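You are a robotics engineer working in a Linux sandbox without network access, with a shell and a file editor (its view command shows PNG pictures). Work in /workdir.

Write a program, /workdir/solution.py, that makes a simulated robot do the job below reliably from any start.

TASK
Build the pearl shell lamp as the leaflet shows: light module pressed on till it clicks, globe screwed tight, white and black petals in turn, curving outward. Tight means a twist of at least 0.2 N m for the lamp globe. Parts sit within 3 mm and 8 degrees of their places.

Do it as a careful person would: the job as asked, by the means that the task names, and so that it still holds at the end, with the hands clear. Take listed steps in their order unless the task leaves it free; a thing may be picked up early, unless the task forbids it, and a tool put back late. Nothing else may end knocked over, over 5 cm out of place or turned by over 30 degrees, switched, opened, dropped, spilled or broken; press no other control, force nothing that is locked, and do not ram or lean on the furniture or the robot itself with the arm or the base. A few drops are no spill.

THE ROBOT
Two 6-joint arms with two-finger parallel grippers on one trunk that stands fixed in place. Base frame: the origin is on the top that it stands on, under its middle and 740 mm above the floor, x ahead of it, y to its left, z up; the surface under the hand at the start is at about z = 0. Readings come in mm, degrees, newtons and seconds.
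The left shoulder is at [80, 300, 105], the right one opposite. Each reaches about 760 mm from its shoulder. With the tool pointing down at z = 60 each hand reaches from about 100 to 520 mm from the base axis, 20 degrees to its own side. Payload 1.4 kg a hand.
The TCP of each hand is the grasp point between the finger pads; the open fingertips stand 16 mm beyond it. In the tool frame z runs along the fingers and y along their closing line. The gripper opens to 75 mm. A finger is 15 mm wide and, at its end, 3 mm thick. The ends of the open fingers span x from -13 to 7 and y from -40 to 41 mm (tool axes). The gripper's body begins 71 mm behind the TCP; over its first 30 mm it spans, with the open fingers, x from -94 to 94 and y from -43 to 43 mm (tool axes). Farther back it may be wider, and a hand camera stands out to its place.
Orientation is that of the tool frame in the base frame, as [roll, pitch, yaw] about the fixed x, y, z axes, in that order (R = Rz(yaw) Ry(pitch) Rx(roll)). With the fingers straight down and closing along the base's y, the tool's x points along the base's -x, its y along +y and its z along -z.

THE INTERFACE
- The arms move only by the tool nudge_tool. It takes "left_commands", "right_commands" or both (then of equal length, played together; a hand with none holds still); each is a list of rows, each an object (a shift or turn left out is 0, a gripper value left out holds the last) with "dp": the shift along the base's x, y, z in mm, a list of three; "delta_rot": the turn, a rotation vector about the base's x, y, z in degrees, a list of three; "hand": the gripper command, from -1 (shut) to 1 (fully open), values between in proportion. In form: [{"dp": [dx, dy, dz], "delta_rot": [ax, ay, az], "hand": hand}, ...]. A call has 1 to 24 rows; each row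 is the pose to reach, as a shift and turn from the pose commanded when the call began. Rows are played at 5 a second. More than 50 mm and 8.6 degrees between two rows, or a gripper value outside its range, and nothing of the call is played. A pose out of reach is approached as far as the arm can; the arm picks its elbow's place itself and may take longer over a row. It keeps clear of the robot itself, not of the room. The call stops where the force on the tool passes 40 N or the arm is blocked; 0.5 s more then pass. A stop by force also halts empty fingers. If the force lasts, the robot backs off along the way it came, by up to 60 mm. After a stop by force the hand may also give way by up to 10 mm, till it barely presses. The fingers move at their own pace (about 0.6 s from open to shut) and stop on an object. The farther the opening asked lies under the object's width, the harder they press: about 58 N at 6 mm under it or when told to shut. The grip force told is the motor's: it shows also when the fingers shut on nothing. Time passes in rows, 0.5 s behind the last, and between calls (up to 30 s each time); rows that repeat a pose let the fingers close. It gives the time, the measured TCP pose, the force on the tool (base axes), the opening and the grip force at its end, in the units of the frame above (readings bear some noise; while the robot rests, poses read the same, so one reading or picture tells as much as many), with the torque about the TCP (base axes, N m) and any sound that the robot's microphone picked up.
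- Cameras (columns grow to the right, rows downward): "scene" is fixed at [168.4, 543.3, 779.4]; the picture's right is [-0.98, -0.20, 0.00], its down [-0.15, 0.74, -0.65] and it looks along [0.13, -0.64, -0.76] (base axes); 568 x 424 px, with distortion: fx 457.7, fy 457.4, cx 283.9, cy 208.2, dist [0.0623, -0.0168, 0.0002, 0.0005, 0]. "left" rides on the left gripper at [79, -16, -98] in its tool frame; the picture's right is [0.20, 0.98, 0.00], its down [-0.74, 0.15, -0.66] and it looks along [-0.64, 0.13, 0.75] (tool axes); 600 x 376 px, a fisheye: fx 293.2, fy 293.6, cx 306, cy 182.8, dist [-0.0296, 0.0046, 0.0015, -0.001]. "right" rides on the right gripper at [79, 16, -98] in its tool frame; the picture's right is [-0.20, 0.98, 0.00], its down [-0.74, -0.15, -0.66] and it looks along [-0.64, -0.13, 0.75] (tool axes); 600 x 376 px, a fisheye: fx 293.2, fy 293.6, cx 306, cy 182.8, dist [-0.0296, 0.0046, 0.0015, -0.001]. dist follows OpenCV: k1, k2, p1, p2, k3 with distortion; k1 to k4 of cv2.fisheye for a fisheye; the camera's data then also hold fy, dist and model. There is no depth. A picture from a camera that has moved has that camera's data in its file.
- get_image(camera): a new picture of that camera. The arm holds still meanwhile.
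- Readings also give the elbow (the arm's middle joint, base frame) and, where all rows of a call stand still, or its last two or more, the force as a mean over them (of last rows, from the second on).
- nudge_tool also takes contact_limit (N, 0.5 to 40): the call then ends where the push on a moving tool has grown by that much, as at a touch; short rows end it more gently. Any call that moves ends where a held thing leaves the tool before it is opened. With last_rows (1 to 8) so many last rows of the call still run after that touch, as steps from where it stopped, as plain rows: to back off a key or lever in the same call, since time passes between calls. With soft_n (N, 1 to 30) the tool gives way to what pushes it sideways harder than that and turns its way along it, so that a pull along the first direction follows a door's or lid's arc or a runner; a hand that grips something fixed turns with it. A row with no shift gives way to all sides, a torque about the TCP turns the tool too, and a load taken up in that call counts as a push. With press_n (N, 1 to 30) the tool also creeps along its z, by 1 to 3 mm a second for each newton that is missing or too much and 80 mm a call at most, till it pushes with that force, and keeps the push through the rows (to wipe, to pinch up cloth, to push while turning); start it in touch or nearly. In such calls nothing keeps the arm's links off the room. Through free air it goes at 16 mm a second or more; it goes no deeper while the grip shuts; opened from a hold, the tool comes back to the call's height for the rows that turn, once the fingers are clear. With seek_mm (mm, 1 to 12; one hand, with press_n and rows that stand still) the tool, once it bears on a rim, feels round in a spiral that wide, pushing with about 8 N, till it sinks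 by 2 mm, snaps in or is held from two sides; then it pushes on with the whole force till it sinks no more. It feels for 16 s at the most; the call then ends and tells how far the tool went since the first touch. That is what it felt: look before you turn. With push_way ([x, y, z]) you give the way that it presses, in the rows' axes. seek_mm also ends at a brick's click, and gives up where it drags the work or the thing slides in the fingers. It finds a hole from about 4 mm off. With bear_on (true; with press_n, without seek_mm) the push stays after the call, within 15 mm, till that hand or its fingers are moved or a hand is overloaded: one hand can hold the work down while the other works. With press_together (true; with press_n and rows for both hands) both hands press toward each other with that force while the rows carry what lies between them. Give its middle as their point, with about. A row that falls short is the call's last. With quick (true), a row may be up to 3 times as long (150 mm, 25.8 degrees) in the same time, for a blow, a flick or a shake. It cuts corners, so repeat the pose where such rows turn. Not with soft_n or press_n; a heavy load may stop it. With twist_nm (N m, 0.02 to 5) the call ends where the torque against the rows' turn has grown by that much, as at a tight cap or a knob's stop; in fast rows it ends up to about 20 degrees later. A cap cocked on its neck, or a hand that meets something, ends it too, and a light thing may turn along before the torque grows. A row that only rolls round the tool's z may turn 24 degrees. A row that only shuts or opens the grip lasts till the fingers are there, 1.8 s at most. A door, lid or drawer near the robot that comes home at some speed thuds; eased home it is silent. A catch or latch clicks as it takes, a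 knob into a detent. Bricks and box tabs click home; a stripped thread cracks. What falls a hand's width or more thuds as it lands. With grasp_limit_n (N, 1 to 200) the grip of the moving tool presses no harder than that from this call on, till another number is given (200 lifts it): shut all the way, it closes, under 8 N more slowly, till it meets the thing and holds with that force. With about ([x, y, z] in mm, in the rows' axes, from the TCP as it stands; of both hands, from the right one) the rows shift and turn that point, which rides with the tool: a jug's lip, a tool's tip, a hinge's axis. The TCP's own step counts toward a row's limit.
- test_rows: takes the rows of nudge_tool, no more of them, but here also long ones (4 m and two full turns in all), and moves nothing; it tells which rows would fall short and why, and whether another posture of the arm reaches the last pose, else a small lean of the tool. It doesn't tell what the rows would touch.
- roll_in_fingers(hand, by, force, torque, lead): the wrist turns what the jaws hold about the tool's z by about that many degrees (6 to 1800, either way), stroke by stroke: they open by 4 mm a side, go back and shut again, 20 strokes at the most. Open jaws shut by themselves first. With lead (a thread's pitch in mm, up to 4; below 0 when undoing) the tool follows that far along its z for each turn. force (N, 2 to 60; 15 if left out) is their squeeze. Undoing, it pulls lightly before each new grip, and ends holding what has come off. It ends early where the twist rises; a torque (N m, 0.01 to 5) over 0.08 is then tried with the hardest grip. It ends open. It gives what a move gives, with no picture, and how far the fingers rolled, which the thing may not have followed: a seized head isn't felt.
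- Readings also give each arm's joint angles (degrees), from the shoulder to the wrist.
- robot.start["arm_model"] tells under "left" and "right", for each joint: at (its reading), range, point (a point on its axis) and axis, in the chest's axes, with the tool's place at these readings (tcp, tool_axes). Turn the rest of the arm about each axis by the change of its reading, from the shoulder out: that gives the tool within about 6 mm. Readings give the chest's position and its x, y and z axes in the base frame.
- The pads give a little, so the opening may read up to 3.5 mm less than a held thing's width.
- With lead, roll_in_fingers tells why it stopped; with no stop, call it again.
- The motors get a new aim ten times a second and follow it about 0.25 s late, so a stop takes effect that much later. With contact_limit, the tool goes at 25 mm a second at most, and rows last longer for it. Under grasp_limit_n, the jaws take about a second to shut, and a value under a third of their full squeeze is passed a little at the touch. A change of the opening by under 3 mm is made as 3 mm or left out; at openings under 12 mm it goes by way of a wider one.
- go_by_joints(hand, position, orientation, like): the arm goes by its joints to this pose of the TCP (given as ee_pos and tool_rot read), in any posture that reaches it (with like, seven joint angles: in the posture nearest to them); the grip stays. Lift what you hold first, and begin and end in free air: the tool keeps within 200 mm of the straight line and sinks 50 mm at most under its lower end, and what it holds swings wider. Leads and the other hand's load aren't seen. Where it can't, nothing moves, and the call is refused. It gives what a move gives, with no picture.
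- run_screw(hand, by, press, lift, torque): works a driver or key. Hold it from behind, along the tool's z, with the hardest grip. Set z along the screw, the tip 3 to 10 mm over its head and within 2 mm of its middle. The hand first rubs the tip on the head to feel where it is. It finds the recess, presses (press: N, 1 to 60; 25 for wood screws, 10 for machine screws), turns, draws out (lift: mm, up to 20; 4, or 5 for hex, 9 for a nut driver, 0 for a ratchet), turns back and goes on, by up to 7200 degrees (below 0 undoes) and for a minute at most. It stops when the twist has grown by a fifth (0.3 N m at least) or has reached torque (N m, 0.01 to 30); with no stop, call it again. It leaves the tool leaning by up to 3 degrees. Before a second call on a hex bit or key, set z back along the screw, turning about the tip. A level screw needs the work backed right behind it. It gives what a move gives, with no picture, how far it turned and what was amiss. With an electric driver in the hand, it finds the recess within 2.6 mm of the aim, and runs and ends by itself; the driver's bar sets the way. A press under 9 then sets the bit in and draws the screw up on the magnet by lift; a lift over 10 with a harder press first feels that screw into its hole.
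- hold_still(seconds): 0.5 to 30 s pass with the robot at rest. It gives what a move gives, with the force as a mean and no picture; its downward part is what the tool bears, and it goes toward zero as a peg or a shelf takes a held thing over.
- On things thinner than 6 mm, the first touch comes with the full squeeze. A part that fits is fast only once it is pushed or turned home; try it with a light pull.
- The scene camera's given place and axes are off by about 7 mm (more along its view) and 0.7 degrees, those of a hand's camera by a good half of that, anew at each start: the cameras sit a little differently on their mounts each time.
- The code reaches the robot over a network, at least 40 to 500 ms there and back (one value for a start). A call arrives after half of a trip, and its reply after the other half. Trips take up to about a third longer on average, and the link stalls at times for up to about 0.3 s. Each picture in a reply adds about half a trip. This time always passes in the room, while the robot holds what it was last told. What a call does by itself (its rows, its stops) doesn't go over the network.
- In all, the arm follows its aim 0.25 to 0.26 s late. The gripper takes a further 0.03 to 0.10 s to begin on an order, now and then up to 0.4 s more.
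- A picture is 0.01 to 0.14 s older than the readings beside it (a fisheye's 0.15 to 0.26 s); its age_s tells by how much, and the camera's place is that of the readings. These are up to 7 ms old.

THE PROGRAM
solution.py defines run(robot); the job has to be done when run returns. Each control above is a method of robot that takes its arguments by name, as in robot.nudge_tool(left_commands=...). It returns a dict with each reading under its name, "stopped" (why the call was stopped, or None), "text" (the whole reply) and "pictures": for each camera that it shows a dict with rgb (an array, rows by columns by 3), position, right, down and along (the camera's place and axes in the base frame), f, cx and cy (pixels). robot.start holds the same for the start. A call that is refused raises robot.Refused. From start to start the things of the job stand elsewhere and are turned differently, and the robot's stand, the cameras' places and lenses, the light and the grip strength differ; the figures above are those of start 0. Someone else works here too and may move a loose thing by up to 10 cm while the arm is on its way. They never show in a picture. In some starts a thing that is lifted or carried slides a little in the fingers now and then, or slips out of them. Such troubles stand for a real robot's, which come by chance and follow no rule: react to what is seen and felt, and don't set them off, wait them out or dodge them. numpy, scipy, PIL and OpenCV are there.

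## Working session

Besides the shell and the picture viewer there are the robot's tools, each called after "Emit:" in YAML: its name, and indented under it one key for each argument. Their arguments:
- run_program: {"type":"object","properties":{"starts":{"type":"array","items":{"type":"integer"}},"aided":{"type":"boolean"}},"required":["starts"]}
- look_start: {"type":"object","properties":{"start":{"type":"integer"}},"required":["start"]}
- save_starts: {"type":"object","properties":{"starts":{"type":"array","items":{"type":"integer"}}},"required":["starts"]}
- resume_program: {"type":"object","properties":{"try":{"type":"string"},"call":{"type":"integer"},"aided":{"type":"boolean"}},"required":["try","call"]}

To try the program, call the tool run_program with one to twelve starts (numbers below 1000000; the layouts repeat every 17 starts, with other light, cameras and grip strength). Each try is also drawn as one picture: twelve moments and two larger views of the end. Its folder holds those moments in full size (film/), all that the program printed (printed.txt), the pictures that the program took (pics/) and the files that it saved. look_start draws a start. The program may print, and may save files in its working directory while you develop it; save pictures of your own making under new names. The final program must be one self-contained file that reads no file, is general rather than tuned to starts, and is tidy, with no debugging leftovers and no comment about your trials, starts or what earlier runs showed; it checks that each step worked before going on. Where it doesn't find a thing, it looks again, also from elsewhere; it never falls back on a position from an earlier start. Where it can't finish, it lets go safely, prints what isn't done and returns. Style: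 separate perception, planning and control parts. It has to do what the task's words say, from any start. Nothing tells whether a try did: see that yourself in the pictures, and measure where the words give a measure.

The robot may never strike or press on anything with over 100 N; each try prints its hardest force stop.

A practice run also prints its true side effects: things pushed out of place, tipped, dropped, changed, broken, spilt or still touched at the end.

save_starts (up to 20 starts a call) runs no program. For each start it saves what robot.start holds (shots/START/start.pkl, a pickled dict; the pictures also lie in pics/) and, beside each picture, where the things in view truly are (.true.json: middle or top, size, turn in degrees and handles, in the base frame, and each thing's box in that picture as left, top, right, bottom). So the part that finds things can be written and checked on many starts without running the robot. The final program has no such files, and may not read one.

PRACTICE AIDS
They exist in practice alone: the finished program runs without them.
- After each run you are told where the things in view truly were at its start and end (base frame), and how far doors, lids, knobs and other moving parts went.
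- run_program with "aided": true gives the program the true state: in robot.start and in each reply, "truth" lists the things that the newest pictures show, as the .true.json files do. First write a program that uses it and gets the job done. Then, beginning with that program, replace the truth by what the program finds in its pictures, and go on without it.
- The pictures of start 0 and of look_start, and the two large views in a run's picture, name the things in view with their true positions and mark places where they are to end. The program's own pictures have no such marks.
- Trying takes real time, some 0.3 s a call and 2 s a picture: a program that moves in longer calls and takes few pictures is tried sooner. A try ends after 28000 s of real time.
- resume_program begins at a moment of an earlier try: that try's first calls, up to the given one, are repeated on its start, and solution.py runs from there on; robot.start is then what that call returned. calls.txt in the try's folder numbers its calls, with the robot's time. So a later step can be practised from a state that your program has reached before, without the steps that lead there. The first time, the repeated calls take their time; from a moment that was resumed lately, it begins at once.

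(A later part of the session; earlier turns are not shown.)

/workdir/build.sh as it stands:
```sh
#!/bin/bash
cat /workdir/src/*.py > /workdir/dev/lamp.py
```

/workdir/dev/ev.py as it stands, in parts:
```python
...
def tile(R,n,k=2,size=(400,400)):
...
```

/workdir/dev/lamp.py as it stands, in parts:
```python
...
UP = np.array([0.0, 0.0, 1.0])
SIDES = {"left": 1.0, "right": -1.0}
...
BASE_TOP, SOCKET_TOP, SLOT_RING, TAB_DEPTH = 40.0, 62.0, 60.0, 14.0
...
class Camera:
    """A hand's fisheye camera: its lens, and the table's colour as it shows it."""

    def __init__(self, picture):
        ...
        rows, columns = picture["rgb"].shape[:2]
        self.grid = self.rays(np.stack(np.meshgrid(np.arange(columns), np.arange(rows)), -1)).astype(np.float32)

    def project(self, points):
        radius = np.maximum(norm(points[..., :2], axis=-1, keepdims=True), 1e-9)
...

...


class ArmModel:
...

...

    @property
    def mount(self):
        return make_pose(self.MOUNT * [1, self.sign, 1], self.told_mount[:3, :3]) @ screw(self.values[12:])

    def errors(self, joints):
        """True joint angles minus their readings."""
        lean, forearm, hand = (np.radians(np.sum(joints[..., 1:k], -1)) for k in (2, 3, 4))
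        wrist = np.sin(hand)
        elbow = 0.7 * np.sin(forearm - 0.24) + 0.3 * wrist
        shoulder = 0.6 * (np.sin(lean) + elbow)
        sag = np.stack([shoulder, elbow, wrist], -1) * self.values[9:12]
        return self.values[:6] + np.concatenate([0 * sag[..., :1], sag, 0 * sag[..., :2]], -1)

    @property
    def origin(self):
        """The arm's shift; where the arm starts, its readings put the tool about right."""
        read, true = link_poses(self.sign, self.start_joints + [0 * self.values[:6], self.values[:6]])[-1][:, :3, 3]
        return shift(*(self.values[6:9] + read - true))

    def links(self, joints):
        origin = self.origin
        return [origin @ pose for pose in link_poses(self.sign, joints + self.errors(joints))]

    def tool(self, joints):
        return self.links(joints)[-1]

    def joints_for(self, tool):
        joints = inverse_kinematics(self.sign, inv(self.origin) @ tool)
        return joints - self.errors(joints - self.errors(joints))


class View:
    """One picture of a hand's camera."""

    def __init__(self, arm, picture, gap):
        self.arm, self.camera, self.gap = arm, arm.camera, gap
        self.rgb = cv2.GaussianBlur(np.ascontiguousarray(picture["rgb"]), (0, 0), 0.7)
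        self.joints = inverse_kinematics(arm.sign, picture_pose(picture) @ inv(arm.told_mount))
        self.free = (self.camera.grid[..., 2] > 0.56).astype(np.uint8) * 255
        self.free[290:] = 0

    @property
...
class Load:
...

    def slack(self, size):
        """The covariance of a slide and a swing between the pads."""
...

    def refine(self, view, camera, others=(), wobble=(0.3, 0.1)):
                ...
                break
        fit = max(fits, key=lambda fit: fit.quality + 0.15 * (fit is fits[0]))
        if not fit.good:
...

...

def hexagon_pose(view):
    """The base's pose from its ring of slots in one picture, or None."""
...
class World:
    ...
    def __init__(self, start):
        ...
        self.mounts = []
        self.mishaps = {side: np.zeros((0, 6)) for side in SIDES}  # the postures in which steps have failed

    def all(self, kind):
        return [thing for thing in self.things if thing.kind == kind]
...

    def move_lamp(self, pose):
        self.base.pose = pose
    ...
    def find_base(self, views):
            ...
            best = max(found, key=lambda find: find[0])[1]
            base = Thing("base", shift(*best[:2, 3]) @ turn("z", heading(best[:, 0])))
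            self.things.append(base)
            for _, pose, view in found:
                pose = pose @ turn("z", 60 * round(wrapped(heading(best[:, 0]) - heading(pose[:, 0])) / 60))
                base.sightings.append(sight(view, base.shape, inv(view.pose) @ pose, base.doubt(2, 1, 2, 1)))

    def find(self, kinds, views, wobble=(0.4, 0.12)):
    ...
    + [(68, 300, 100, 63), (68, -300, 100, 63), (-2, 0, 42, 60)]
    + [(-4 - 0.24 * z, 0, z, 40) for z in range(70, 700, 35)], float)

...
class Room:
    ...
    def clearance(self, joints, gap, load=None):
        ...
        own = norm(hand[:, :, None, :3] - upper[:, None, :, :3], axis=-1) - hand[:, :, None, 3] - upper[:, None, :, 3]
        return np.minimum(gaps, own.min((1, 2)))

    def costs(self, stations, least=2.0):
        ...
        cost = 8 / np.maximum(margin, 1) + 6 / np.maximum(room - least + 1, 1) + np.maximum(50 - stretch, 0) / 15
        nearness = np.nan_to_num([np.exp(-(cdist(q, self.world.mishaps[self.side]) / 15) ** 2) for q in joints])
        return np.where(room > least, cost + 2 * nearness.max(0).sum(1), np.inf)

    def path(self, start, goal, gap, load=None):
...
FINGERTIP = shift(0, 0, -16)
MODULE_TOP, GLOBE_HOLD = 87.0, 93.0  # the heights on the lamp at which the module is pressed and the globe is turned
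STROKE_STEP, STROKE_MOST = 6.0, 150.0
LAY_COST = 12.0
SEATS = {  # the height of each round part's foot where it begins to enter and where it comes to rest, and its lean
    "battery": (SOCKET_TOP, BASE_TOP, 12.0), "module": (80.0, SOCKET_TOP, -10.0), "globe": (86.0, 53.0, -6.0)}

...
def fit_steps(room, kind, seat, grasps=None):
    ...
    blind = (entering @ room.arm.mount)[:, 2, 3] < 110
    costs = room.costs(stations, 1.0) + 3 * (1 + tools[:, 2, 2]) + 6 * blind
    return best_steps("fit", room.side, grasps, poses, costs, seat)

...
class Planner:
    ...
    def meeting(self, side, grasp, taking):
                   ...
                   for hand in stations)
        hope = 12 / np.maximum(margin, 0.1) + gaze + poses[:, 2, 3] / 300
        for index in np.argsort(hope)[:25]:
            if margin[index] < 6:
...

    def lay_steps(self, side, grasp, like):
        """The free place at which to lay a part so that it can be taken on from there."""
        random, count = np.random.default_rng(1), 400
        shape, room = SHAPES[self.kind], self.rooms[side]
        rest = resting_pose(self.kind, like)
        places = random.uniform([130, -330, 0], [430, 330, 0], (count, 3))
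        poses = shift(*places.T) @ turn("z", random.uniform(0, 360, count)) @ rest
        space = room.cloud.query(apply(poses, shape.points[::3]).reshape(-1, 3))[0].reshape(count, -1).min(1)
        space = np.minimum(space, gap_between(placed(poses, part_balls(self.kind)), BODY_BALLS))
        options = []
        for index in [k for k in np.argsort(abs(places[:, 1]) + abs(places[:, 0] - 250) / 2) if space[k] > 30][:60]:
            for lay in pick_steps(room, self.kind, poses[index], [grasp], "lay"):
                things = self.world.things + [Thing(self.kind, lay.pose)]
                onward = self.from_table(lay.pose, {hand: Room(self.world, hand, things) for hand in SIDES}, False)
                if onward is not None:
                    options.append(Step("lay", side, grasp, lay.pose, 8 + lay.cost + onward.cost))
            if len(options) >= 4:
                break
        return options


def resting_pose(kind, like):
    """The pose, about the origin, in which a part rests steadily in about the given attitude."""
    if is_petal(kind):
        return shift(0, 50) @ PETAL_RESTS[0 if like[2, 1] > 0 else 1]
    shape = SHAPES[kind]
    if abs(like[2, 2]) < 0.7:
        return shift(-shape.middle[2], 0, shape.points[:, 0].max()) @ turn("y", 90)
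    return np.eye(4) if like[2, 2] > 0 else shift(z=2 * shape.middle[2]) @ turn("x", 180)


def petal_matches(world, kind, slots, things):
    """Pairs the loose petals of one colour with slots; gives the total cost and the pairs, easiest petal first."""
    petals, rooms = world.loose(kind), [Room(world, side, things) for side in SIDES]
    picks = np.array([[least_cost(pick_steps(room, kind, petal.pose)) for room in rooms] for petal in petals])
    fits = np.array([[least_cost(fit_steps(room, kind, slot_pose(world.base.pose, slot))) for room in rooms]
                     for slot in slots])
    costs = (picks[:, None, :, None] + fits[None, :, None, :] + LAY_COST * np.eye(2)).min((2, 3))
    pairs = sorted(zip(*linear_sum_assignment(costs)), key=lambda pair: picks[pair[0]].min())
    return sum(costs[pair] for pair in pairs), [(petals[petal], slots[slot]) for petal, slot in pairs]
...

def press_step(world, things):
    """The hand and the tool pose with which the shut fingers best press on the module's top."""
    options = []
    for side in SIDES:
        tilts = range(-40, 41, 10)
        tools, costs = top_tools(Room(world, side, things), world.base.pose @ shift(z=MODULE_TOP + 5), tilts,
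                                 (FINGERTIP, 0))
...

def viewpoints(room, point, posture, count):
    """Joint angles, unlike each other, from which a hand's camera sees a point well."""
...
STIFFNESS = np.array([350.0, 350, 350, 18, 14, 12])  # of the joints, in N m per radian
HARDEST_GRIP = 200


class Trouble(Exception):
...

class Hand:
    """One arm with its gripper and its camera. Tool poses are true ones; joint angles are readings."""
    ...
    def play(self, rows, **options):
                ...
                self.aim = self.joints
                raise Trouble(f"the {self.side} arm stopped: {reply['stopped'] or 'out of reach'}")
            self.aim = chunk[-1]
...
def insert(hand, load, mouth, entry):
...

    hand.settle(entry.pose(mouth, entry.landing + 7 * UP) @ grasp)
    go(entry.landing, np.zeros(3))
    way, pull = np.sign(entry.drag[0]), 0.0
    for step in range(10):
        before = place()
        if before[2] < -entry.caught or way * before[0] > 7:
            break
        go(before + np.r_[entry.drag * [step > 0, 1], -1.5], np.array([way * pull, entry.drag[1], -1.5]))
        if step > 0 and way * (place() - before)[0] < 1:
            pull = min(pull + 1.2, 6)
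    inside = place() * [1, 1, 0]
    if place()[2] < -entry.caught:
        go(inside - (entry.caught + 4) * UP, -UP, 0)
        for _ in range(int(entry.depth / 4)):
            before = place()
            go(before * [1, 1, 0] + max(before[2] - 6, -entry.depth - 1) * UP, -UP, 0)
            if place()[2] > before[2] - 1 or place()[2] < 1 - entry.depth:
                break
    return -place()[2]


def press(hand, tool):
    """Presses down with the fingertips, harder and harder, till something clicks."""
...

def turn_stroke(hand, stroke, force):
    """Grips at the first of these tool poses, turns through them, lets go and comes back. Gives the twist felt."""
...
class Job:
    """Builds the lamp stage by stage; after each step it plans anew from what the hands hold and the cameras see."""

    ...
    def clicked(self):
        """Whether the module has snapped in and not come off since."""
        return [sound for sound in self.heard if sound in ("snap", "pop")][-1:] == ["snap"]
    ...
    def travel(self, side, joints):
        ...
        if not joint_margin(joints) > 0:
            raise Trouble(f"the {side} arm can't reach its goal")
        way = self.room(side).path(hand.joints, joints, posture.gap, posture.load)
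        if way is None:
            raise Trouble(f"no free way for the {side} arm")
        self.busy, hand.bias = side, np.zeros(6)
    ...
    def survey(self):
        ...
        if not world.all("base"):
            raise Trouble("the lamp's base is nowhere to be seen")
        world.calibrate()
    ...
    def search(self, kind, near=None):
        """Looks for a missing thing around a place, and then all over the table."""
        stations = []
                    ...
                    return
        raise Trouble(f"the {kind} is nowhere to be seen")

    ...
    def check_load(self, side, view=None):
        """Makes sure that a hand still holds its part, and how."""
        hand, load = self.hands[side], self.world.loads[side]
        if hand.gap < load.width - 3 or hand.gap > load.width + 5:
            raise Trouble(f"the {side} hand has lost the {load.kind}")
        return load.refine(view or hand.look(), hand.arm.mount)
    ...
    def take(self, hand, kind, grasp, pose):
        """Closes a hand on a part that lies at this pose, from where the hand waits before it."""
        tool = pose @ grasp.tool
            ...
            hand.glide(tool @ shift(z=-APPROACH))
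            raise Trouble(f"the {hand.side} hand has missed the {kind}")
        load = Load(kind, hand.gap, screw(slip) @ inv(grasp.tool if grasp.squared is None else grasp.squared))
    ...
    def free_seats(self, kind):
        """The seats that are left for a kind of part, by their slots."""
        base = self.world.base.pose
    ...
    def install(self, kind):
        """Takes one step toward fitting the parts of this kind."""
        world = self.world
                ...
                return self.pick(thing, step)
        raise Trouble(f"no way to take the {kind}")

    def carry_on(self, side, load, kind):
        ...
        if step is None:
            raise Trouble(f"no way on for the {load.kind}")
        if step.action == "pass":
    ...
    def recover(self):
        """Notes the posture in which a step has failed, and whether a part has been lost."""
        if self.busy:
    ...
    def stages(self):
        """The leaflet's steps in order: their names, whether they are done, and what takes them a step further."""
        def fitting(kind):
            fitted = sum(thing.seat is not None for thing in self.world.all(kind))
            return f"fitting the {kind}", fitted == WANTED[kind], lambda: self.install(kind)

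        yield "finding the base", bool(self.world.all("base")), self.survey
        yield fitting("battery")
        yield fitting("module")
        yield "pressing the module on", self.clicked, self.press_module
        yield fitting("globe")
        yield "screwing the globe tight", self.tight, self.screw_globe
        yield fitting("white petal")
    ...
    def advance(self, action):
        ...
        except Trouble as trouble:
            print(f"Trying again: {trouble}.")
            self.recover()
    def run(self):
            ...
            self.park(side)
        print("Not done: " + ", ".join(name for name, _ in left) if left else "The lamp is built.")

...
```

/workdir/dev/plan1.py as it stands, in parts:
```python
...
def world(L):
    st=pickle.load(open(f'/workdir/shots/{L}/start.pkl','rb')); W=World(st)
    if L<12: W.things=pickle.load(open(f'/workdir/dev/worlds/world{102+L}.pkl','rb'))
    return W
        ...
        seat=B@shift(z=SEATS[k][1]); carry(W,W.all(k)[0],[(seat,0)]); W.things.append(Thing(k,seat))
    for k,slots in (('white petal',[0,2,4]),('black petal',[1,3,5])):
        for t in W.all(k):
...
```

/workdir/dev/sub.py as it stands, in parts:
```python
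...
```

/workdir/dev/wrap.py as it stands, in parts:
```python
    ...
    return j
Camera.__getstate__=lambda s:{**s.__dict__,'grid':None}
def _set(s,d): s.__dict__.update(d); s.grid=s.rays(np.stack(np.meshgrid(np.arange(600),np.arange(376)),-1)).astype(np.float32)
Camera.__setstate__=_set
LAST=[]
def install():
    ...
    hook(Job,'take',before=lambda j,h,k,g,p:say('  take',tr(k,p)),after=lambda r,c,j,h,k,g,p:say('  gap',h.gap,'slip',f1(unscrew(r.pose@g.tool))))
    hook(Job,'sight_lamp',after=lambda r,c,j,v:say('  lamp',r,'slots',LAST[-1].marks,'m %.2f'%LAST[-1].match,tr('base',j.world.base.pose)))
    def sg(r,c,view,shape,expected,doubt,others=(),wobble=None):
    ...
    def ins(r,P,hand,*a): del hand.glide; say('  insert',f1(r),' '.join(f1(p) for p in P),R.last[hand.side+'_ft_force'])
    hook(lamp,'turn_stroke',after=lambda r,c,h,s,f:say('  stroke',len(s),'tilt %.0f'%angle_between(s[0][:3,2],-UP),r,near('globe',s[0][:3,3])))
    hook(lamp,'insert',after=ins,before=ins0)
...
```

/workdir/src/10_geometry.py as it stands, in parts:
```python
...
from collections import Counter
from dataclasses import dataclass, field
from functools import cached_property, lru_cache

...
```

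```bash
cd /workdir
cat > /tmp/e1.py <<'E'
import sys; sys.path.insert(0,'/workdir/dev')
from sub import *
# ---- room
sub(30,"[(-4 - 0.24 * z, 0, z, 40) for z in range(70, 700, 35)]","[(-4, 0, z, 50) for z in range(70, 700, 35)]")
sub(30,"        return np.minimum(gaps, own.min((1, 2)))\n",
"""        barred = cdist(joints, self.world.barred[self.side]).min(1, initial=FAR)
        return np.min([gaps, own.min((1, 2)), barred], 0)

    def wariness(self, joints):
        \"\"\"A cost for each row of joint angles that grows with the steps that have failed near it.\"\"\"
        return 2 * np.nan_to_num(np.exp(-(cdist(joints, self.world.mishaps[self.side]) / 15) ** 2)).sum(1)
""")
sub(30,"""        nearness = np.nan_to_num([np.exp(-(cdist(q, self.world.mishaps[self.side]) / 15) ** 2) for q in joints])
        return np.where(room > least, cost + 2 * nearness.max(0).sum(1), np.inf)
""","""        return np.where(room > least, cost + np.max([self.wariness(q) for q in joints], 0), np.inf)
""")
sub(25,"the postures in which steps have failed\n","the postures in which steps have failed\n        self.barred = {side: np.zeros((0, 6)) for side in SIDES}  # and those that an arm could not pass\n")
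sub(35,"        hope = 12 / np.maximum(margin, 0.1) + gaze + poses[:, 2, 3] / 300\n",
"""        wary = sum(self.rooms[hand].wariness(joints[hand][0]) for hand in joints)
        hope = 12 / np.maximum(margin, 0.1) + gaze + wary + poses[:, 2, 3] / 300
""")
# ---- load fit
sub(25,"fit.quality + 0.15 * (fit is fits[0])","fit.quality + (0.35 if fit.good else 0.1) * (fit is fits[0])")
# ---- lamp
cut(25,"    def move_lamp(self, pose):","    @property\n    def free_ahead",'''    @property
    def fitted(self):
        return [thing for thing in self.things if thing.seat is not None]

    @property
    def open_slots(self):
        taken = [round(heading(thing.seat[:2, 3]) / 60) % 6 for thing in self.fitted if is_petal(thing.kind)]
        return [slot for slot in range(6) if slot not in taken]

    def move_lamp(self, pose):
        self.base.pose = levelled(pose)
        for thing in self.fitted:
            thing.pose = self.base.pose @ thing.seat

    def sight_lamp(self, view):
        """The lamp's pose by one picture, or None. It bears the arm's errors there, and so holds for moves nearby."""
        for slack in (3, 8):
            sighting = self.sight(view, self.base, self.base.doubt(slack, slack / 2, 2.0, 1.0))
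            if sighting.marks >= 2 or sighting.match * sighting.seen > 0.2 and sighting.match > 0.65:
                return view.pose @ sighting.pose
        return None

    def find_lamp(self, view):
        """Follows the lamp to where a picture shows it; tells whether it does."""
        before, pose = self.base.pose, hexagon_pose(view)
        if pose is not None:
            self.move_lamp(nearest_turn(pose, before))
        pose = self.sight_lamp(view)
        self.move_lamp(before if pose is None else pose)
        return pose is not None

    def sight_fitted(self, view, thing):
        """The pose of a fitted part in the frame of its seat, or None if the picture doesn't show it."""
        lamp = self.sight_lamp(view)
        if lamp is None:
            return None
        kept, thing.pose = thing.pose, lamp @ thing.seat
        sighting = self.sight(view, thing, thing.doubt(1.5, 2, 3, 2.5))
        seat, thing.pose = thing.pose, kept
        return inv(seat) @ view.pose @ sighting.pose if sighting.good else None

''')
sub(25,"def hexagon_pose(view):",'''def levelled(pose):
    return shift(*pose[:2, 3]) @ turn("z", heading(pose[:, 0]))


def nearest_turn(pose, like):
    """Of the six poses in which the base looks the same, the one nearest to another."""
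    return pose @ turn("z", 60 * round(wrapped(heading(like[:, 0]) - heading(pose[:, 0])) / 60))


def hexagon_pose(view):''')
sub(25,'Thing("base", shift(*best[:2, 3]) @ turn("z", heading(best[:, 0])))','Thing("base", levelled(best))')
sub(25,'''                pose = pose @ turn("z", 60 * round(wrapped(heading(best[:, 0]) - heading(pose[:, 0])) / 60))
                base.sightings.append(sight(view, base.shape, inv(view.pose) @ pose, base.doubt(2, 1, 2, 1)))
''','''                expected = inv(view.pose) @ nearest_turn(pose, best)
                base.sightings.append(sight(view, base.shape, expected, base.doubt(2, 1, 2, 1)))
''')
sub(20,'''        self.grid = self.rays(np.stack(np.meshgrid(np.arange(columns), np.arange(rows)), -1)).astype(np.float32)
''','''        self.grid = self.rays(np.stack(np.meshgrid(np.arange(columns), np.arange(rows)), -1)).astype(np.float32)
        self.field = ((self.grid[..., 2] > 0.56) & (np.arange(rows) < 290)[:, None]).astype(np.uint8) * 255
''')
sub(20,'''        self.free = (self.camera.grid[..., 2] > 0.56).astype(np.uint8) * 255
        self.free[290:] = 0
''','''        self.free = self.camera.field.copy()
''')
sub(20,'''"""A hand's fisheye camera: its lens, and the table's colour as it shows it."""''','''"""A hand's fisheye camera: its lens, its useful field, and the table's colour as it shows it."""''')
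sub(35,"def viewpoints(room, point, posture, count):",'''def vantage(room, tool, posture, load=None, slot=None):
    """The tool pose near this one from which the camera sees enough of the open slots, and above all the given one."""
    world, arm = room.world, room.arm
    steps = np.array(list(itertools.product((0, -20, 20, -45, 45), (0, -25, 25), (0, 20, 45))), float)
    tools = shift(z=steps[:, 2]) @ tool @ shift(steps[:, 0], steps[:, 1])
    joints = arm.joints_for(tools)
    usable = np.flatnonzero(joint_margin(joints) > 3)
    if not len(usable):
        return tool
    room_left = np.minimum(*(room.clearance(q, posture.gap, posture.load)
                             for q in (joints[usable], (joints[usable] + joints[usable[0]]) / 2)))
    slots = np.array(world.open_slots)
    corners = np.concatenate([apply(slot_pose(world.base.pose, k), oblong(-11, 11, -6, 6, TAB_DEPTH)) for k in slots])
    held = [(finger, np.eye(4)) for finger in finger_shapes(posture.gap)]
    held += [(SHAPES[load.kind], load.pose)] if load else []

    def worth(index):
        camera = tools[index] @ arm.mount
        seen = sample(arm.camera.field, arm.camera.project(apply(inv(camera), corners))[None])[0] == 255
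        for shape, pose in [(s, tools[index] @ p) for s, p in held] + [(t.shape, t.pose) for t in world.fitted]:
            seen &= ~shape.hides((inv(pose) @ camera)[:3, 3], apply(inv(pose), corners))
        seen = seen.reshape(-1, 4).all(1) * (camera[2, 3] > 90)
        return np.interp(seen.sum(), (0, 2, 3, 4), (0, 2, 2.7, 3)) + 3 * seen[slots == slot].sum()

    usable = usable[room_left >= min(room_left[0], 10)]
    return tools[max(usable, key=lambda index: worth(index) - norm(steps[index]) / 45)]


def viewpoints(room, point, posture, count):''')
sub(35,"STROKE_STEP, STROKE_MOST = 6.0, 150.0","STROKE_STEP, STROKE_MOST = 6.0, 144.0")
sub(35,'"globe": (86.0, 53.0, -6.0)}','"globe": (86.0, 58.0, -6.0)}')
sub(35,"where it begins to enter and where it comes to rest","where it begins to enter and where it is let go")
sub(35,"MODULE_TOP, GLOBE_HOLD = 87.0, 93.0  # the heights on the lamp at which the module is pressed and the globe is turned",
"MODULE_TOP, GLOBE_HOLD = 87.0, 93.0  # the heights on the lamp at which the module is pressed and the globe is turned\nGLOBE_LOOSE, GLOBE_TIGHT = 53.0, 44.0  # the height of the globe's foot before and after it is screwed down")
sub(35,"def press_step(world, things):","def press_step(world, sides):")
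sub(35,'''    for side in SIDES:
        tilts = range(-40, 41, 10)
        tools, costs = top_tools(Room(world, side, things), world''','''    for side in sides:
        tilts = range(-40, 41, 10)
        tools, costs = top_tools(Room(world, side, world.things), world''')
# globe seen along its axis
sub(35,"    costs = room.costs(stations, 1.0) + 3 * (1 + tools[:, 2, 2]) + 6 * blind\n",
"""    end_on = np.tile([kind == "globe" and angle_between((grasp.tool @ room.arm.mount)[:3, 3] - 40 * UP, UP) < 22
                      for grasp in grasps], len(poses))
    costs = room.costs(stations, 1.0) + 3 * (1 + tools[:, 2, 2]) + 6 * blind + 3 * end_on
""")
# ---- control
sub(40,'''class Hand:''','''class Stopped(Trouble):
    """A move has ended early."""


class Hand:''')
sub(40,'''raise Trouble(f"the {self.side} arm stopped: {reply['stopped'] or 'out of reach'}")''','''raise Stopped(f"the {self.side} arm stopped: {reply['stopped'] or 'out of reach'}")''')
cut(40,"    hand.settle(entry.pose(mouth, entry.landing + 7 * UP) @ grasp)","def press(hand, tool):",'''    hand.settle(entry.pose(mouth, entry.landing + 7 * UP) @ grasp)
    go(entry.landing, np.zeros(3))
    way, pull = np.sign(entry.drag[0]), 0.0
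    for step in range(10):
        before = place()
        if before[2] < -entry.caught or way * before[0] > 7 or pull > 3 and before[2] < 2 - entry.caught:
            break
        go(before + np.r_[entry.drag * [step > 0, 1], -1.5], np.array([way * pull, entry.drag[1], -1.5]))
        if step > 0 and way * (place() - before)[0] < 1:
            pull = min(pull + 1.2, 6)
    go(place() - 3 * UP, -UP, 0)
    stalls = 0
    while place()[2] > 0.7 - entry.depth and stalls < 1 + (place()[2] < -entry.caught):
        before = place()
        go(before * [1, 1, 0] + max(before[2] - 5, -entry.depth - 1) * UP, -(1 + 2 * stalls) * UP, 0)
        stalls += place()[2] > before[2] - 1
    return -place()[2]


''')
cut(40,"def turn_stroke(hand, stroke, force):",None,'''def turn_stroke(hand, stroke, force, split=1):
    """Grips at the first of these tool poses, turns through them, lets go and comes back.

    Gives the share of the stroke that was turned, and whether the twist rose; split slows it by so many times.
    """
    rows = hand.arm.joints_for(shift(z=np.linspace(0, -len(stroke) / 10, len(stroke))) @ stroke) + hand.bias
    hand.glide(stroke[0])
    hand.shut(force)
    held = abs(hand.gap - ROUND_PARTS["globe"][0]) < 5
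    try:
        if held:
            hand.play(np.concatenate([np.linspace(a, b, split + 1)[1:] for a, b in zip(rows, rows[1:])]), twist_nm=TWIST)
        resisted = held and -hand.twist > TWIST + 0.1
    except Stopped:
        resisted = True
    reached = norm(rows - hand.joints, axis=1).argmin()
    hand.open(OPEN)
    hand.play(rows[reached::-1])
    if not held:
        raise Trouble("the globe is not between the fingers")
    return reached / (len(rows) - 1), resisted
''')
sub(40,"HARDEST_GRIP = 200\n","HARDEST_GRIP = 200\nTWIST = 0.3  # in N m beyond the twist of the free thread\n")
E
python /tmp/e1.py && cat > src/50_job.py <<'E'


# ======================================================================================
# THE JOB
# ======================================================================================

SURVEY = np.array([  # joint angles from which a hand's camera sees its half of the table
    [-50, -13, 102, 61, 87, 25], [-53, -25, 97, 78, 86, 23], [-45, -45, 116, 80, 82, 17], [0, -45, 116, 80, 82, 17],
    [0, -24, 96, 78, 90, 0], [0, -4, 93, 60, 90, 0], [33, -14, 84, 81, 84, 94], [29, -31, 111, 81, 85, 45],
    [45, -44, 115, 79, 90, 0], [50, -38, 102, 73, 72, 71]], float)
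GRIPS = {"battery": 25, "module": 25, "globe": 25, "white petal": 20, "black petal": 20}  # in N
TRIES = 24  # steps that one part may take


class Job:
    """Builds the lamp stage by stage; after each step it plans anew from what the hands hold and the cameras see."""

    def __init__(self, robot):
        self.world = World(robot.start)
        self.heard = []
        self.hands = {side: Hand(robot, arm, self.heard) for side, arm in self.world.arms.items()}
        self.whites = self.slot = self.lost_at = self.rested = self.busy = None
        self.turned, self.tight = 0.0, False

    @property
    def clicked(self):
        """Whether the module has snapped in and not come off since."""
        return [sound for sound in self.heard if sound in ("snap", "pop")][-1:] == ["snap"]

    # ---- moving about ----

    def posture(self, side):
        hand, load = self.hands[side], self.world.loads[side]
        if load is None:
            return Posture(hand.joints, hand.opening)
        return Posture(hand.joints, load.width, placed(load.pose, part_balls(load.kind)))

    def room(self, side):
        return Room(self.world, side, self.world.things, self.posture(other_side(side)))

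    def travel(self, side, joints):
        hand, posture = self.hands[side], self.posture(side)
        if not joint_margin(joints) > 0:
            raise Trouble(f"the {side} arm can't reach its goal")
        way = self.room(side).path(hand.joints, joints, posture.gap, posture.load)
        if way is None:
            self.world.mishaps[side] = np.r_[self.world.mishaps[side], [joints]]
            raise Trouble(f"no free way for the {side} arm")
        self.busy, hand.bias = side, np.zeros(6)
        for corner in way:
            try:
                hand.play([corner])
            except Stopped as stop:
                if "left the tool" not in str(stop):
                    ahead = hand.joints + 8 * unit(corner - hand.joints)
                    self.world.barred[side] = np.r_[self.world.barred[side], [ahead]]
                raise

    def park(self, side):
        if abs(self.hands[side].joints - PARKED).max() > 4:
            self.travel(side, PARKED)

    def reach(self, side, tool):
        """Brings a hand to rest at a pose."""
        hand = self.hands[side]
        self.travel(side, hand.arm.joints_for(tool))
        hand.settle(tool, tries=1)
        return hand

    def look_from(self, side, joints):
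        hand = self.hands[side]
        self.park(other_side(side))
        self.travel(side, joints)
        hand.play([hand.aim] * 2)
        return hand.look()

    def looks_at(self, point, count=3):
        """Pictures of a place from all round, taken one by one as they are asked for."""
        for side in sorted(SIDES, key=lambda side: -SIDES[side] * point[1]):
            for joints in viewpoints(Room(self.world, side, self.world.things), point, self.posture(side), count):
                yield self.look_from(side, joints)

    def looks_over_table(self):
        for side, joints in itertools.product(SIDES, SURVEY):
            posture = self.posture(side)
            if Room(self.world, side, self.world.things).clearance(joints[None], posture.gap, posture.load) > 15:
                yield self.look_from(side, joints)

    # ---- finding things ----

    def survey(self):
        world, views = self.world, []
        for side, hand in self.hands.items():
            own = []
            for joints in SURVEY:
                hand.play([joints] * 3)
                own.append(hand.picture())
            hand.play([PARKED])
            learn_table_colour(own)
            world.find_mount(own[::3])
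            views += own
        for view in views:
            view.mask_fingers()
            view.even_light()
        world.find_base(views)
        if not world.all("base"):
            raise Trouble("the lamp's base is nowhere to be seen")
        world.calibrate()
        world.locate(world.base, views, 5)
        world.calibrate()
        world.find(world.missing(), views, (1.5, 0.5))
        for slack in (5, 3):
            for thing in world.things:
                world.locate(thing, views, slack)
            world.calibrate()
        world.find(world.missing(), views)

    def search(self, kind, near=None):
        """Looks for a missing thing around a place, and then all over the table."""
        views, known = [], len(self.world.all(kind))
        for view in itertools.chain([] if near is None else self.looks_at(near * [1, 1, 0]), self.looks_over_table()):
            views.append(view)
            if len(views) > 1:
                self.world.find([kind], views[-3:])
            if len(self.world.all(kind)) > known:
                return
        raise Trouble(f"the {kind} is nowhere to be seen")

    def face_lamp(self, side, tool, slot=None):
        """Brings a hand to a pose by the lamp; gives the lamp's pose as the hand's camera finds it on the way."""
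        world, load = self.world, self.world.loads[side]
        self.park(other_side(side))
        hand = self.reach(side, vantage(self.room(side), tool, self.posture(side), load, slot))
        view = hand.look()
        if load is not None:
            self.check_load(side, view)
        before, lamp = world.base.pose, world.sight_lamp(view)
        if lamp is None:
            looks = itertools.chain([view], self.looks_at(world.base.middle), self.looks_over_table())
            found = any(world.find_lamp(look) for look in looks)
            raise Trouble("the lamp had to be looked for" if found else "the lamp is nowhere to be seen")
        world.move_lamp(lamp)
        if norm(difference(lamp, before)) > 12:
            raise Trouble("the lamp has moved")
        if norm(difference(tool, hand.tool)) > 8:
            hand.glide(lamp @ inv(before) @ tool)
        return lamp

    def check_load(self, side, view=None):
        """Makes sure that a hand still holds its part, and how."""
        hand, load = self.hands[side], self.world.loads[side]
        if not load.fills(hand.gap):
            raise Trouble(f"the {side} hand has lost the {load.kind}")
        return load.refine(view or hand.look(), hand.arm.mount)

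    def check_fitted(self, thing, view):
        """Makes sure that a part sits in its seat; otherwise it counts as a loose one again."""
        for look in itertools.chain([view], self.looks_at(thing.middle, 2)):
            offset = self.world.sight_fitted(look, thing)
            if offset is not None:
                return
        self.world.things.remove(thing)
        self.lost_at = thing.middle
        raise Trouble(f"the {thing.kind} is not in its seat")

    # ---- the steps ----

    def take(self, hand, kind, grasp, pose):
        """Closes a hand on a part that lies at this pose, from where the hand waits before it."""
        tool = pose @ grasp.tool
        low = apply(tool, hand_balls(hand.side, round(grasp.opening))[:, :3])[:, 2].min() < 4.5
        hand.glide(shift(z=-1.0 * low) @ tool, pace=5)
        slip = unscrew(inv(hand.tool) @ tool) * [1, 0, 1, 0, 1, 0]
        hand.shut(HARDEST_GRIP if grasp.width < 10 else GRIPS[kind])
        load = Load(kind, grasp.width, screw(slip) @ inv(grasp.tool if grasp.squared is None else grasp.squared))
        if not load.fills(hand.gap):
            hand.open(grasp.opening)
            hand.glide(tool @ shift(z=-APPROACH))
            raise Trouble(f"the {hand.side} hand has missed the {kind}")
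        load.width, load.doubt = hand.gap, load.slack(2.0 if is_petal(kind) else 0.8)
        return load

    def pick(self, thing, step):
        world, grasp, hand = self.world, step.grasp, self.hands[step.side]
        self.park(other_side(step.side))
        hand.opening = float(grasp.opening)
        self.reach(step.side, step.tool @ shift(z=-APPROACH))
        spin = inv(thing.pose) @ step.pose
        for slack in (4, 1.5):
            if slack < 4:
                hand.settle(thing.pose @ spin @ grasp.tool @ shift(z=-28), tries=2)
            view = hand.look()
            sighting = world.sight(view, thing, thing.doubt(slack, slack, 1.5, 2.0 if is_petal(thing.kind) else 0.7))
            if not sighting.good:
                world.things.remove(thing)
                hand.glide(step.tool @ shift(z=-APPROACH))
                return self.search(thing.kind, thing.middle)
            thing.pose = view.pose @ sighting.pose
            if norm(difference(thing.pose @ spin @ grasp.tool, step.tool)) > 8:
                return hand.glide(step.tool @ shift(z=-APPROACH))
        world.things.remove(thing)
        self.lost_at, self.rested = thing.middle, thing.pose
        world.loads[hand.side] = self.take(hand, thing.kind, grasp, thing.pose @ spin)
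        hand.glide(shift(z=45) @ hand.tool, pace=10)
        return self.check_load(hand.side)

    def hand_over(self, side, step):
        world, load, taker = self.world, self.world.loads[side], self.hands[step.side]
        self.park(step.side)
        giver = self.reach(side, step.pose @ inv(load.pose))
        self.check_load(side)
        pose = giver.tool @ load.pose
        taker.opening = float(step.grasp.opening)
        self.reach(step.side, pose @ step.grasp.tool @ shift(z=-APPROACH))
        view = taker.look()
        sighting = sight(view, SHAPES[load.kind], inv(view.pose) @ pose, Thing(load.kind, pose).doubt(3, 1.5, 3, 1.5),
                         giver.fingers_in(view))
        if sighting.good:
            pose = view.pose @ sighting.pose
        taker.settle(pose @ step.grasp.tool @ shift(z=-30), tries=2)
        taken = self.take(taker, load.kind, step.grasp, pose)
        world.loads = {side: None, step.side: taken}
        giver.open(load.width + 16)
        giver.glide(giver.tool @ shift(z=-APPROACH))
        taker.play([taker.aim])
        view = giver.look()
        taken.refine(view, inv(taker.tool) @ view.pose, taker.fingers_in(view), (2.0, 0.7))
        self.check_load(step.side)
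        self.park(side)

    def lay(self, step):
        load = self.world.loads[step.side]
        self.park(other_side(step.side))
        hand = self.reach(step.side, shift(z=45) @ step.tool)
        self.check_load(step.side)
        tool = step.pose @ inv(load.pose)
        hand.glide(shift(z=12) @ tool)
        hand.glide(tool, pace=4)
        self.let_go(hand, Thing(load.kind, step.pose), tool)

    def let_go(self, hand, thing, tool):
        hand.open(self.world.loads[hand.side].width + 20)
        self.world.loads[hand.side] = None
        self.world.things.append(thing)
        hand.glide(tool @ shift(z=-50), pace=10)

    def fit(self, step):
        world, load, hand = self.world, self.world.loads[step.side], self.hands[step.side]
        entry, seat = entry_for(load.kind, step.grasp), inv(world.base.pose) @ step.pose
        hover = entry.pose(step.pose, entry.landing + (entry.depth + HOVER) * UP)
        lamp = self.face_lamp(step.side, hover @ inv(load.pose), slot_of(seat) if is_petal(load.kind) else None)
        mouth = lamp @ seat @ shift(z=entry.depth)
        try:
            depth = insert(hand, load, mouth, entry)
        except Stopped:
            depth = 0
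        if depth < 0.7 * entry.depth or load.kind == "globe" and not self.clicked:
            hand.glide(shift(z=HOVER + max(mouth[2, 3] - (hand.tool @ load.pose)[2, 3], 0)) @ hand.tool, pace=5)
            raise Trouble(f"the {load.kind} has not gone in well")
        if load.kind == "globe":
            seat, self.turned = shift(z=GLOBE_LOOSE), 0.0
        tool, thing = hand.tool, Thing(load.kind, world.base.pose @ seat, seat=seat)
        hand.glide(tool)
        self.let_go(hand, thing, tool)
        self.check_fitted(thing, hand.look())

    def press_module(self):
        if self.world.all("globe") and self.world.all("globe")[0].seat is not None:
            raise Trouble("the module has come loose under the globe")
        found = press_step(self.world, [side for side, load in self.world.loads.items() if load is None])
        if found is None:
            return self.put_down()
        side, tool = found
        hand, on_lamp = self.hands[side], inv(self.world.base.pose) @ tool
        hand.opening = 0.0
        lamp = self.face_lamp(side, tool @ shift(z=-40))
        hand.shut(HARDEST_GRIP)
        press(hand, lamp @ on_lamp)
        return hand.glide(tool @ shift(z=-40))

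    def screw_globe(self):
        """Turns the globe till it resists, and then once more, slowly and with a firmer grip."""
        found = screw_stroke(self.world)
        if found is None:
            raise Trouble("no hand can turn the globe")
        side, stroke = found
        hand, on_lamp = self.hands[side], inv(self.world.base.pose) @ stroke
        hand.opening = OPEN
        stroke = self.face_lamp(side, stroke[0] @ shift(z=-APPROACH)) @ on_lamp
        hand.settle(stroke[0] @ shift(z=-10))
        span = STROKE_STEP * (len(stroke) - 1)
        for _ in range(int(1250 / span) + 1):
            share, resisted = turn_stroke(hand, stroke, 16)
            self.turned += share * span
            if resisted:
                break
        self.tight = turn_stroke(hand, stroke[:5], 25, split=4)[1] and self.turned > 600
        hand.glide(stroke[0] @ shift(z=-APPROACH))
        if self.tight:
            globe = self.world.all("globe")[0]
            globe.seat = shift(z=GLOBE_TIGHT)
            globe.pose = self.world.base.pose @ globe.seat
            self.world.sight_fitted(hand.look(), globe)

    # ---- choosing the next step ----

    def free_seats(self, kind):
        """The seats that are left for a kind of part, by their slots."""
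        base = self.world.base.pose
        if not is_petal(kind):
            return {0: base @ shift(z=SEATS[kind][1])}
        self.whites = self.whites or white_slots(self.world)
        return {slot: slot_pose(base, slot) for slot in self.world.open_slots
                if (slot in self.whites) == (kind == "white petal")}

    def held_grasp(self, side):
        load = self.world.loads[side]
        return Grasp(inv(load.pose), min(load.width + 16, OPEN), load.width)

    def install(self, kind):
        """Takes one step toward fitting the parts of this kind."""
        world = self.world
        for side, load in world.loads.items():
            if load is not None:
                return self.carry_on(side, load) if load.kind == kind else self.put_down()
        if kind in world.missing():
            return self.search(kind, self.lost_at)
        seats = self.free_seats(kind)
        pairs = petal_matches(world, kind, list(seats), world.things)[1] if is_petal(kind) else [(world.loose(kind)[0], 0)]
        for thing, self.slot in pairs:
            step = Planner(world, kind, [(seats[self.slot], 0)]).from_table(thing.pose)
            if step is not None:
                return self.pick(thing, step)
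        raise Trouble(f"no way to take the {kind}")

    def carry_on(self, side, load):
        seats = [(seat, LAY_COST / 2 * (slot != self.slot)) for slot, seat in self.free_seats(load.kind).items()]
        step = Planner(self.world, load.kind, seats).from_hand(side, self.held_grasp(side), self.rested)
        if step is None:
            raise Trouble(f"no way on for the {load.kind}")
        if step.action == "pass":
            self.hand_over(side, step)
        elif step.action == "lay":
            self.lay(step)
        else:
            self.fit(step)

    def put_down(self):
        """Lays whatever the hands hold on a free place of the table."""
        for side, load in self.world.loads.items():
            if load is not None:
                places = lay_places(Room(self.world, side, self.world.things), load.kind, self.held_grasp(side))
                step = next(places, None)
                if step is None:
                    raise Trouble(f"no place to lay the {load.kind}")
                self.lay(step)

    def recover(self):
        """Notes the posture in which a step has failed, and whether a part has been lost."""
        if self.busy:
            self.world.mishaps[self.busy] = np.r_[self.world.mishaps[self.busy], [self.hands[self.busy].joints]]
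        for side, hand in self.hands.items():
            load = self.world.loads[side]
            if load is not None:
                hand.play([hand.aim] * 2)
                if not load.fills(hand.gap):
                    self.lost_at = hand.tool[:3, 3]
                    self.world.loads[side] = None
                    hand.open(load.width + 20)

    def stages(self):
        """The leaflet's steps in order: their names, whether they are done, and what takes them a step further."""
        def fitting(kind):
            for number in range(WANTED[kind]):
                name = f"fitting {kind} {number + 1}" if is_petal(kind) else f"fitting the {kind}"
                yield name, sum(thing.kind == kind for thing in self.world.fitted) > number, lambda: self.install(kind)

        yield "finding the base", bool(self.world.all("base")), self.survey
        yield from fitting("battery")
        yield from fitting("module")
        yield "pressing the module on", self.clicked, self.press_module
        yield from fitting("globe")
        yield "screwing the globe tight", self.tight, self.screw_globe
        yield from fitting("white petal")
        yield from fitting("black petal")

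    def advance(self, action):
        self.busy = None
        try:
            action()
        except Trouble as trouble:
            print(f"Trying again: {trouble}.")
            with suppress(Trouble):
                self.recover()

    def run(self):
        tries = Counter()
        while True:
            left = [(name, action) for name, done, action in self.stages() if not done]
            if not left or tries[left[0][0]] == TRIES:
                break
            tries[left[0][0]] += 1
            self.advance(left[0][1])
        self.advance(self.put_down)
        for side in SIDES:
            self.advance(partial(self.park, side))
        print("Not done: " + ", ".join(name for name, _ in left) if left else "The lamp is built.")


def run(robot):
    Job(robot).run()
E
cat > /tmp/e2.py <<'E'
import sys; sys.path.insert(0,'/workdir/dev')
from sub import *
sub(10,"from dataclasses import","from contextlib import suppress\nfrom dataclasses import")
sub(10,"cached_property, lru_cache","cached_property, lru_cache, partial")
sub(25,"    def slack(self, size):","    def fills(self, gap):\n        return self.width - 3 < gap < self.width + 5\n\n    def slack(self, size):")
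sub(25,"taken = [round(heading(thing.seat[:2, 3]) / 60) % 6 for thing","taken = [slot_of(thing.seat) for thing")
sub(25,"def levelled(pose):","def slot_of(seat):\n    return round(heading(seat[:2, 3]) / 60) % 6\n\n\ndef levelled(pose):")
cut(35,"    def lay_steps(self, side, grasp, like):","def petal_matches(",'''    def lay_steps(self, side, grasp, like):
        """The free places at which to lay a part so that it can be taken on from there."""
        options = []
        for lay in itertools.islice(lay_places(self.rooms[side], self.kind, grasp, like), 40):
            things = self.world.things + [Thing(self.kind, lay.pose)]
            onward = self.from_table(lay.pose, {hand: Room(self.world, hand, things) for hand in SIDES}, False)
            if onward is not None:
                options.append(Step("lay", side, grasp, lay.pose, 8 + lay.cost + onward.cost))
            if len(options) >= 4:
                break
        return options


def resting_poses(kind):
    """The poses, about the origin, in which a part rests steadily on the table."""
    if is_petal(kind):
        return [shift(0, 50) @ rest for rest in PETAL_RESTS[:2]]
    shape = SHAPES[kind]
    lying = shift(-shape.middle[2], 0, shape.points[:, 0].max()) @ turn("y", 90)
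    return [np.eye(4), lying] + [shift(z=2 * shape.middle[2]) @ turn("x", 180)] * (kind != "globe")


def lay_places(room, kind, grasp, like=None):
    """Steps that lay a held part on a free place, the middle of the table first, and if told, as it lay before."""
    random, count, shape = np.random.default_rng(1), 400, SHAPES[kind]
    rests = resting_poses(kind)
    if like is not None:
        rests = [max(rests, key=lambda rest: rest[2, 1:3] @ (like[2, 1:3] * [is_petal(kind), 1]) - (
            0 if is_petal(kind) else rest[2, 2] ** 2 / 2))]
    places = random.uniform([130, -330, 0], [430, 330, 0], (count, 3))
    poses = shift(*places.T) @ turn("z", random.uniform(0, 360, count)) @ np.array(rests)[np.arange(count) % len(rests)]
    space = room.cloud.query(apply(poses, shape.points[::3]).reshape(-1, 3))[0].reshape(count, -1).min(1)
    space = np.minimum(space, gap_between(placed(poses, part_balls(kind)), BODY_BALLS))
    for index in np.argsort(abs(places[:, 1]) + abs(places[:, 0] - 250) / 2):
        if space[index] > 30:
            yield from pick_steps(room, kind, poses[index], [grasp], "lay")


''')
W='/workdir/dev/wrap.py'
cut(W,"    hook(Job,'sight_lamp'","    def sg(","""    hook(World,'sight_lamp',after=lambda r,c,w,v:say('  lamp',r is not None,'slots',LAST[-1].marks,'seen %.2f m %.2f'%(LAST[-1].seen,LAST[-1].match),tr('base',r) if r is not None else ''))
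    hook(World,'sight_fitted',after=lambda r,c,w,v,t:say('  fitted',t.kind,r is not None and f1(unscrew(r)),'seen %.2f m %.2f'%(LAST[-1].seen,LAST[-1].match),tr(t.kind,t.pose)))
    hook(lamp,'vantage',after=lambda r,c,room,tool,*a:say('  vantage',f1(difference(r,tool)[:3])) if norm(difference(r,tool))>1 else 0)
""")
sub(W,"after=lambda r,c,h,s,f:say('  stroke',len(s),'tilt %.0f'%angle_between(s[0][:3,2],-UP),r,near('globe',s[0][:3,3])))","after=lambda r,c,h,s,f,split=1:say('  stroke',len(s),'tilt %.0f'%angle_between(s[0][:3,2],-UP),f1(r),'twist',[x[3].get(h.side+'_moment') for x in R.log[-4:] if 'twist_nm' in x[2]],[x[3].get('stopped') for x in R.log[-4:] if 'twist_nm' in x[2]]))")
sub(W,"Camera.__getstate__=lambda s:{**s.__dict__,'grid':None}","Camera.__getstate__=lambda s:{**s.__dict__,'grid':None,'field':None}")
sub(W,"-1)).astype(np.float32)\nCamera.__set","-1)).astype(np.float32); s.field=((s.grid[...,2]>.56)&(np.arange(376)<290)[:,None]).astype(np.uint8)*255\nCamera.__set")
E
python /tmp/e2.py; ./build.sh; cat dev/plan1.py; cat dev/plan2.py; ls dev/worlds
```

```text
from ds import *
import time,json
np.set_printoptions(precision=1,suppress=True,linewidth=220)
def world(L):
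    st=pickle.load(open(f'/workdir/shots/{L}/start.pkl','rb')); W=World(st)
    if L<12: W.things=pickle.load(open(f'/workdir/dev/worlds/world{102+L}.pkl','rb'))
    return W
def show(s): return None if s is None else f"{s.action} {s.side[0]} {s.cost:.1f}"
def carry(W,t,seats):
    t0=time.time(); P=Planner(W,t.kind,seats); s=P.from_table(t.pose); o=[show(s)]; W.things.remove(t); like=t.pose
    for i in range(6):
        if s is None or s.action=='fit': break
        if s.action=='lay':
            t=Thing(t.kind,s.pose); W.things.append(t); s=Planner(W,t.kind,seats).from_table(t.pose); W.things.remove(t)
        else: s=Planner(W,t.kind,seats).from_hand(s.side,s.grasp,like)
        o.append(show(s))
    print('  ',t.kind[:5],o,'%.1fs'%(time.time()-t0)); return s
if __name__=='__main__':
  for L in map(int,sys.argv[1:]):
    W=world(L); B=W.base.pose; print(L,B[:2,3])
    for k in ('battery','module','globe'):
        seat=B@shift(z=SEATS[k][1]); carry(W,W.all(k)[0],[(seat,0)]); W.things.append(Thing(k,seat))
    for k,slots in (('white petal',[0,2,4]),('black petal',[1,3,5])):
        for t in W.all(k):
            seats=[(slot_pose(B,i),0) for i in slots]; s=carry(W,t,seats); i=0 if s is None or s.seat is None else [norm(x[0]-s.seat)<1 for x in seats].index(True)
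            W.things.append(Thing(k,seats[i][0])); slots.pop(i)
from plan1 import *
for L in map(int,sys.argv[1:]):
    W=world(L); print(L,'base',W.base.pose[:2,3],'racks',[(t.pose[:2,3],round(heading(t.pose[:,0]))) for t in W.all('rack')],'wall',W.free_ahead)
    for t in W.things:
        if is_petal(t.kind):
            o=[]
            for h in SIDES:
                S=pick_steps(Room(W,h,W.things),t.kind,t.pose); S2=pick_steps(Room(W,h,[t]),t.kind,t.pose); o.append((len(S),round(min([s.cost for s in S]+[99]),1),len(S2)))
            print('  ',t.kind[:5],'tab',apply(t.pose,[0,0,7]),'z',t.pose[:3,2].round(2)*100,'y',t.pose[2,1].round(2),'x',t.pose[2,0].round(2),o)
world102.pkl
world103.pkl
world104.pkl
world105.pkl
world106.pkl
world107.pkl
world108.pkl
world109.pkl
world110.pkl
world111.pkl
world112.pkl
world113.pkl
```

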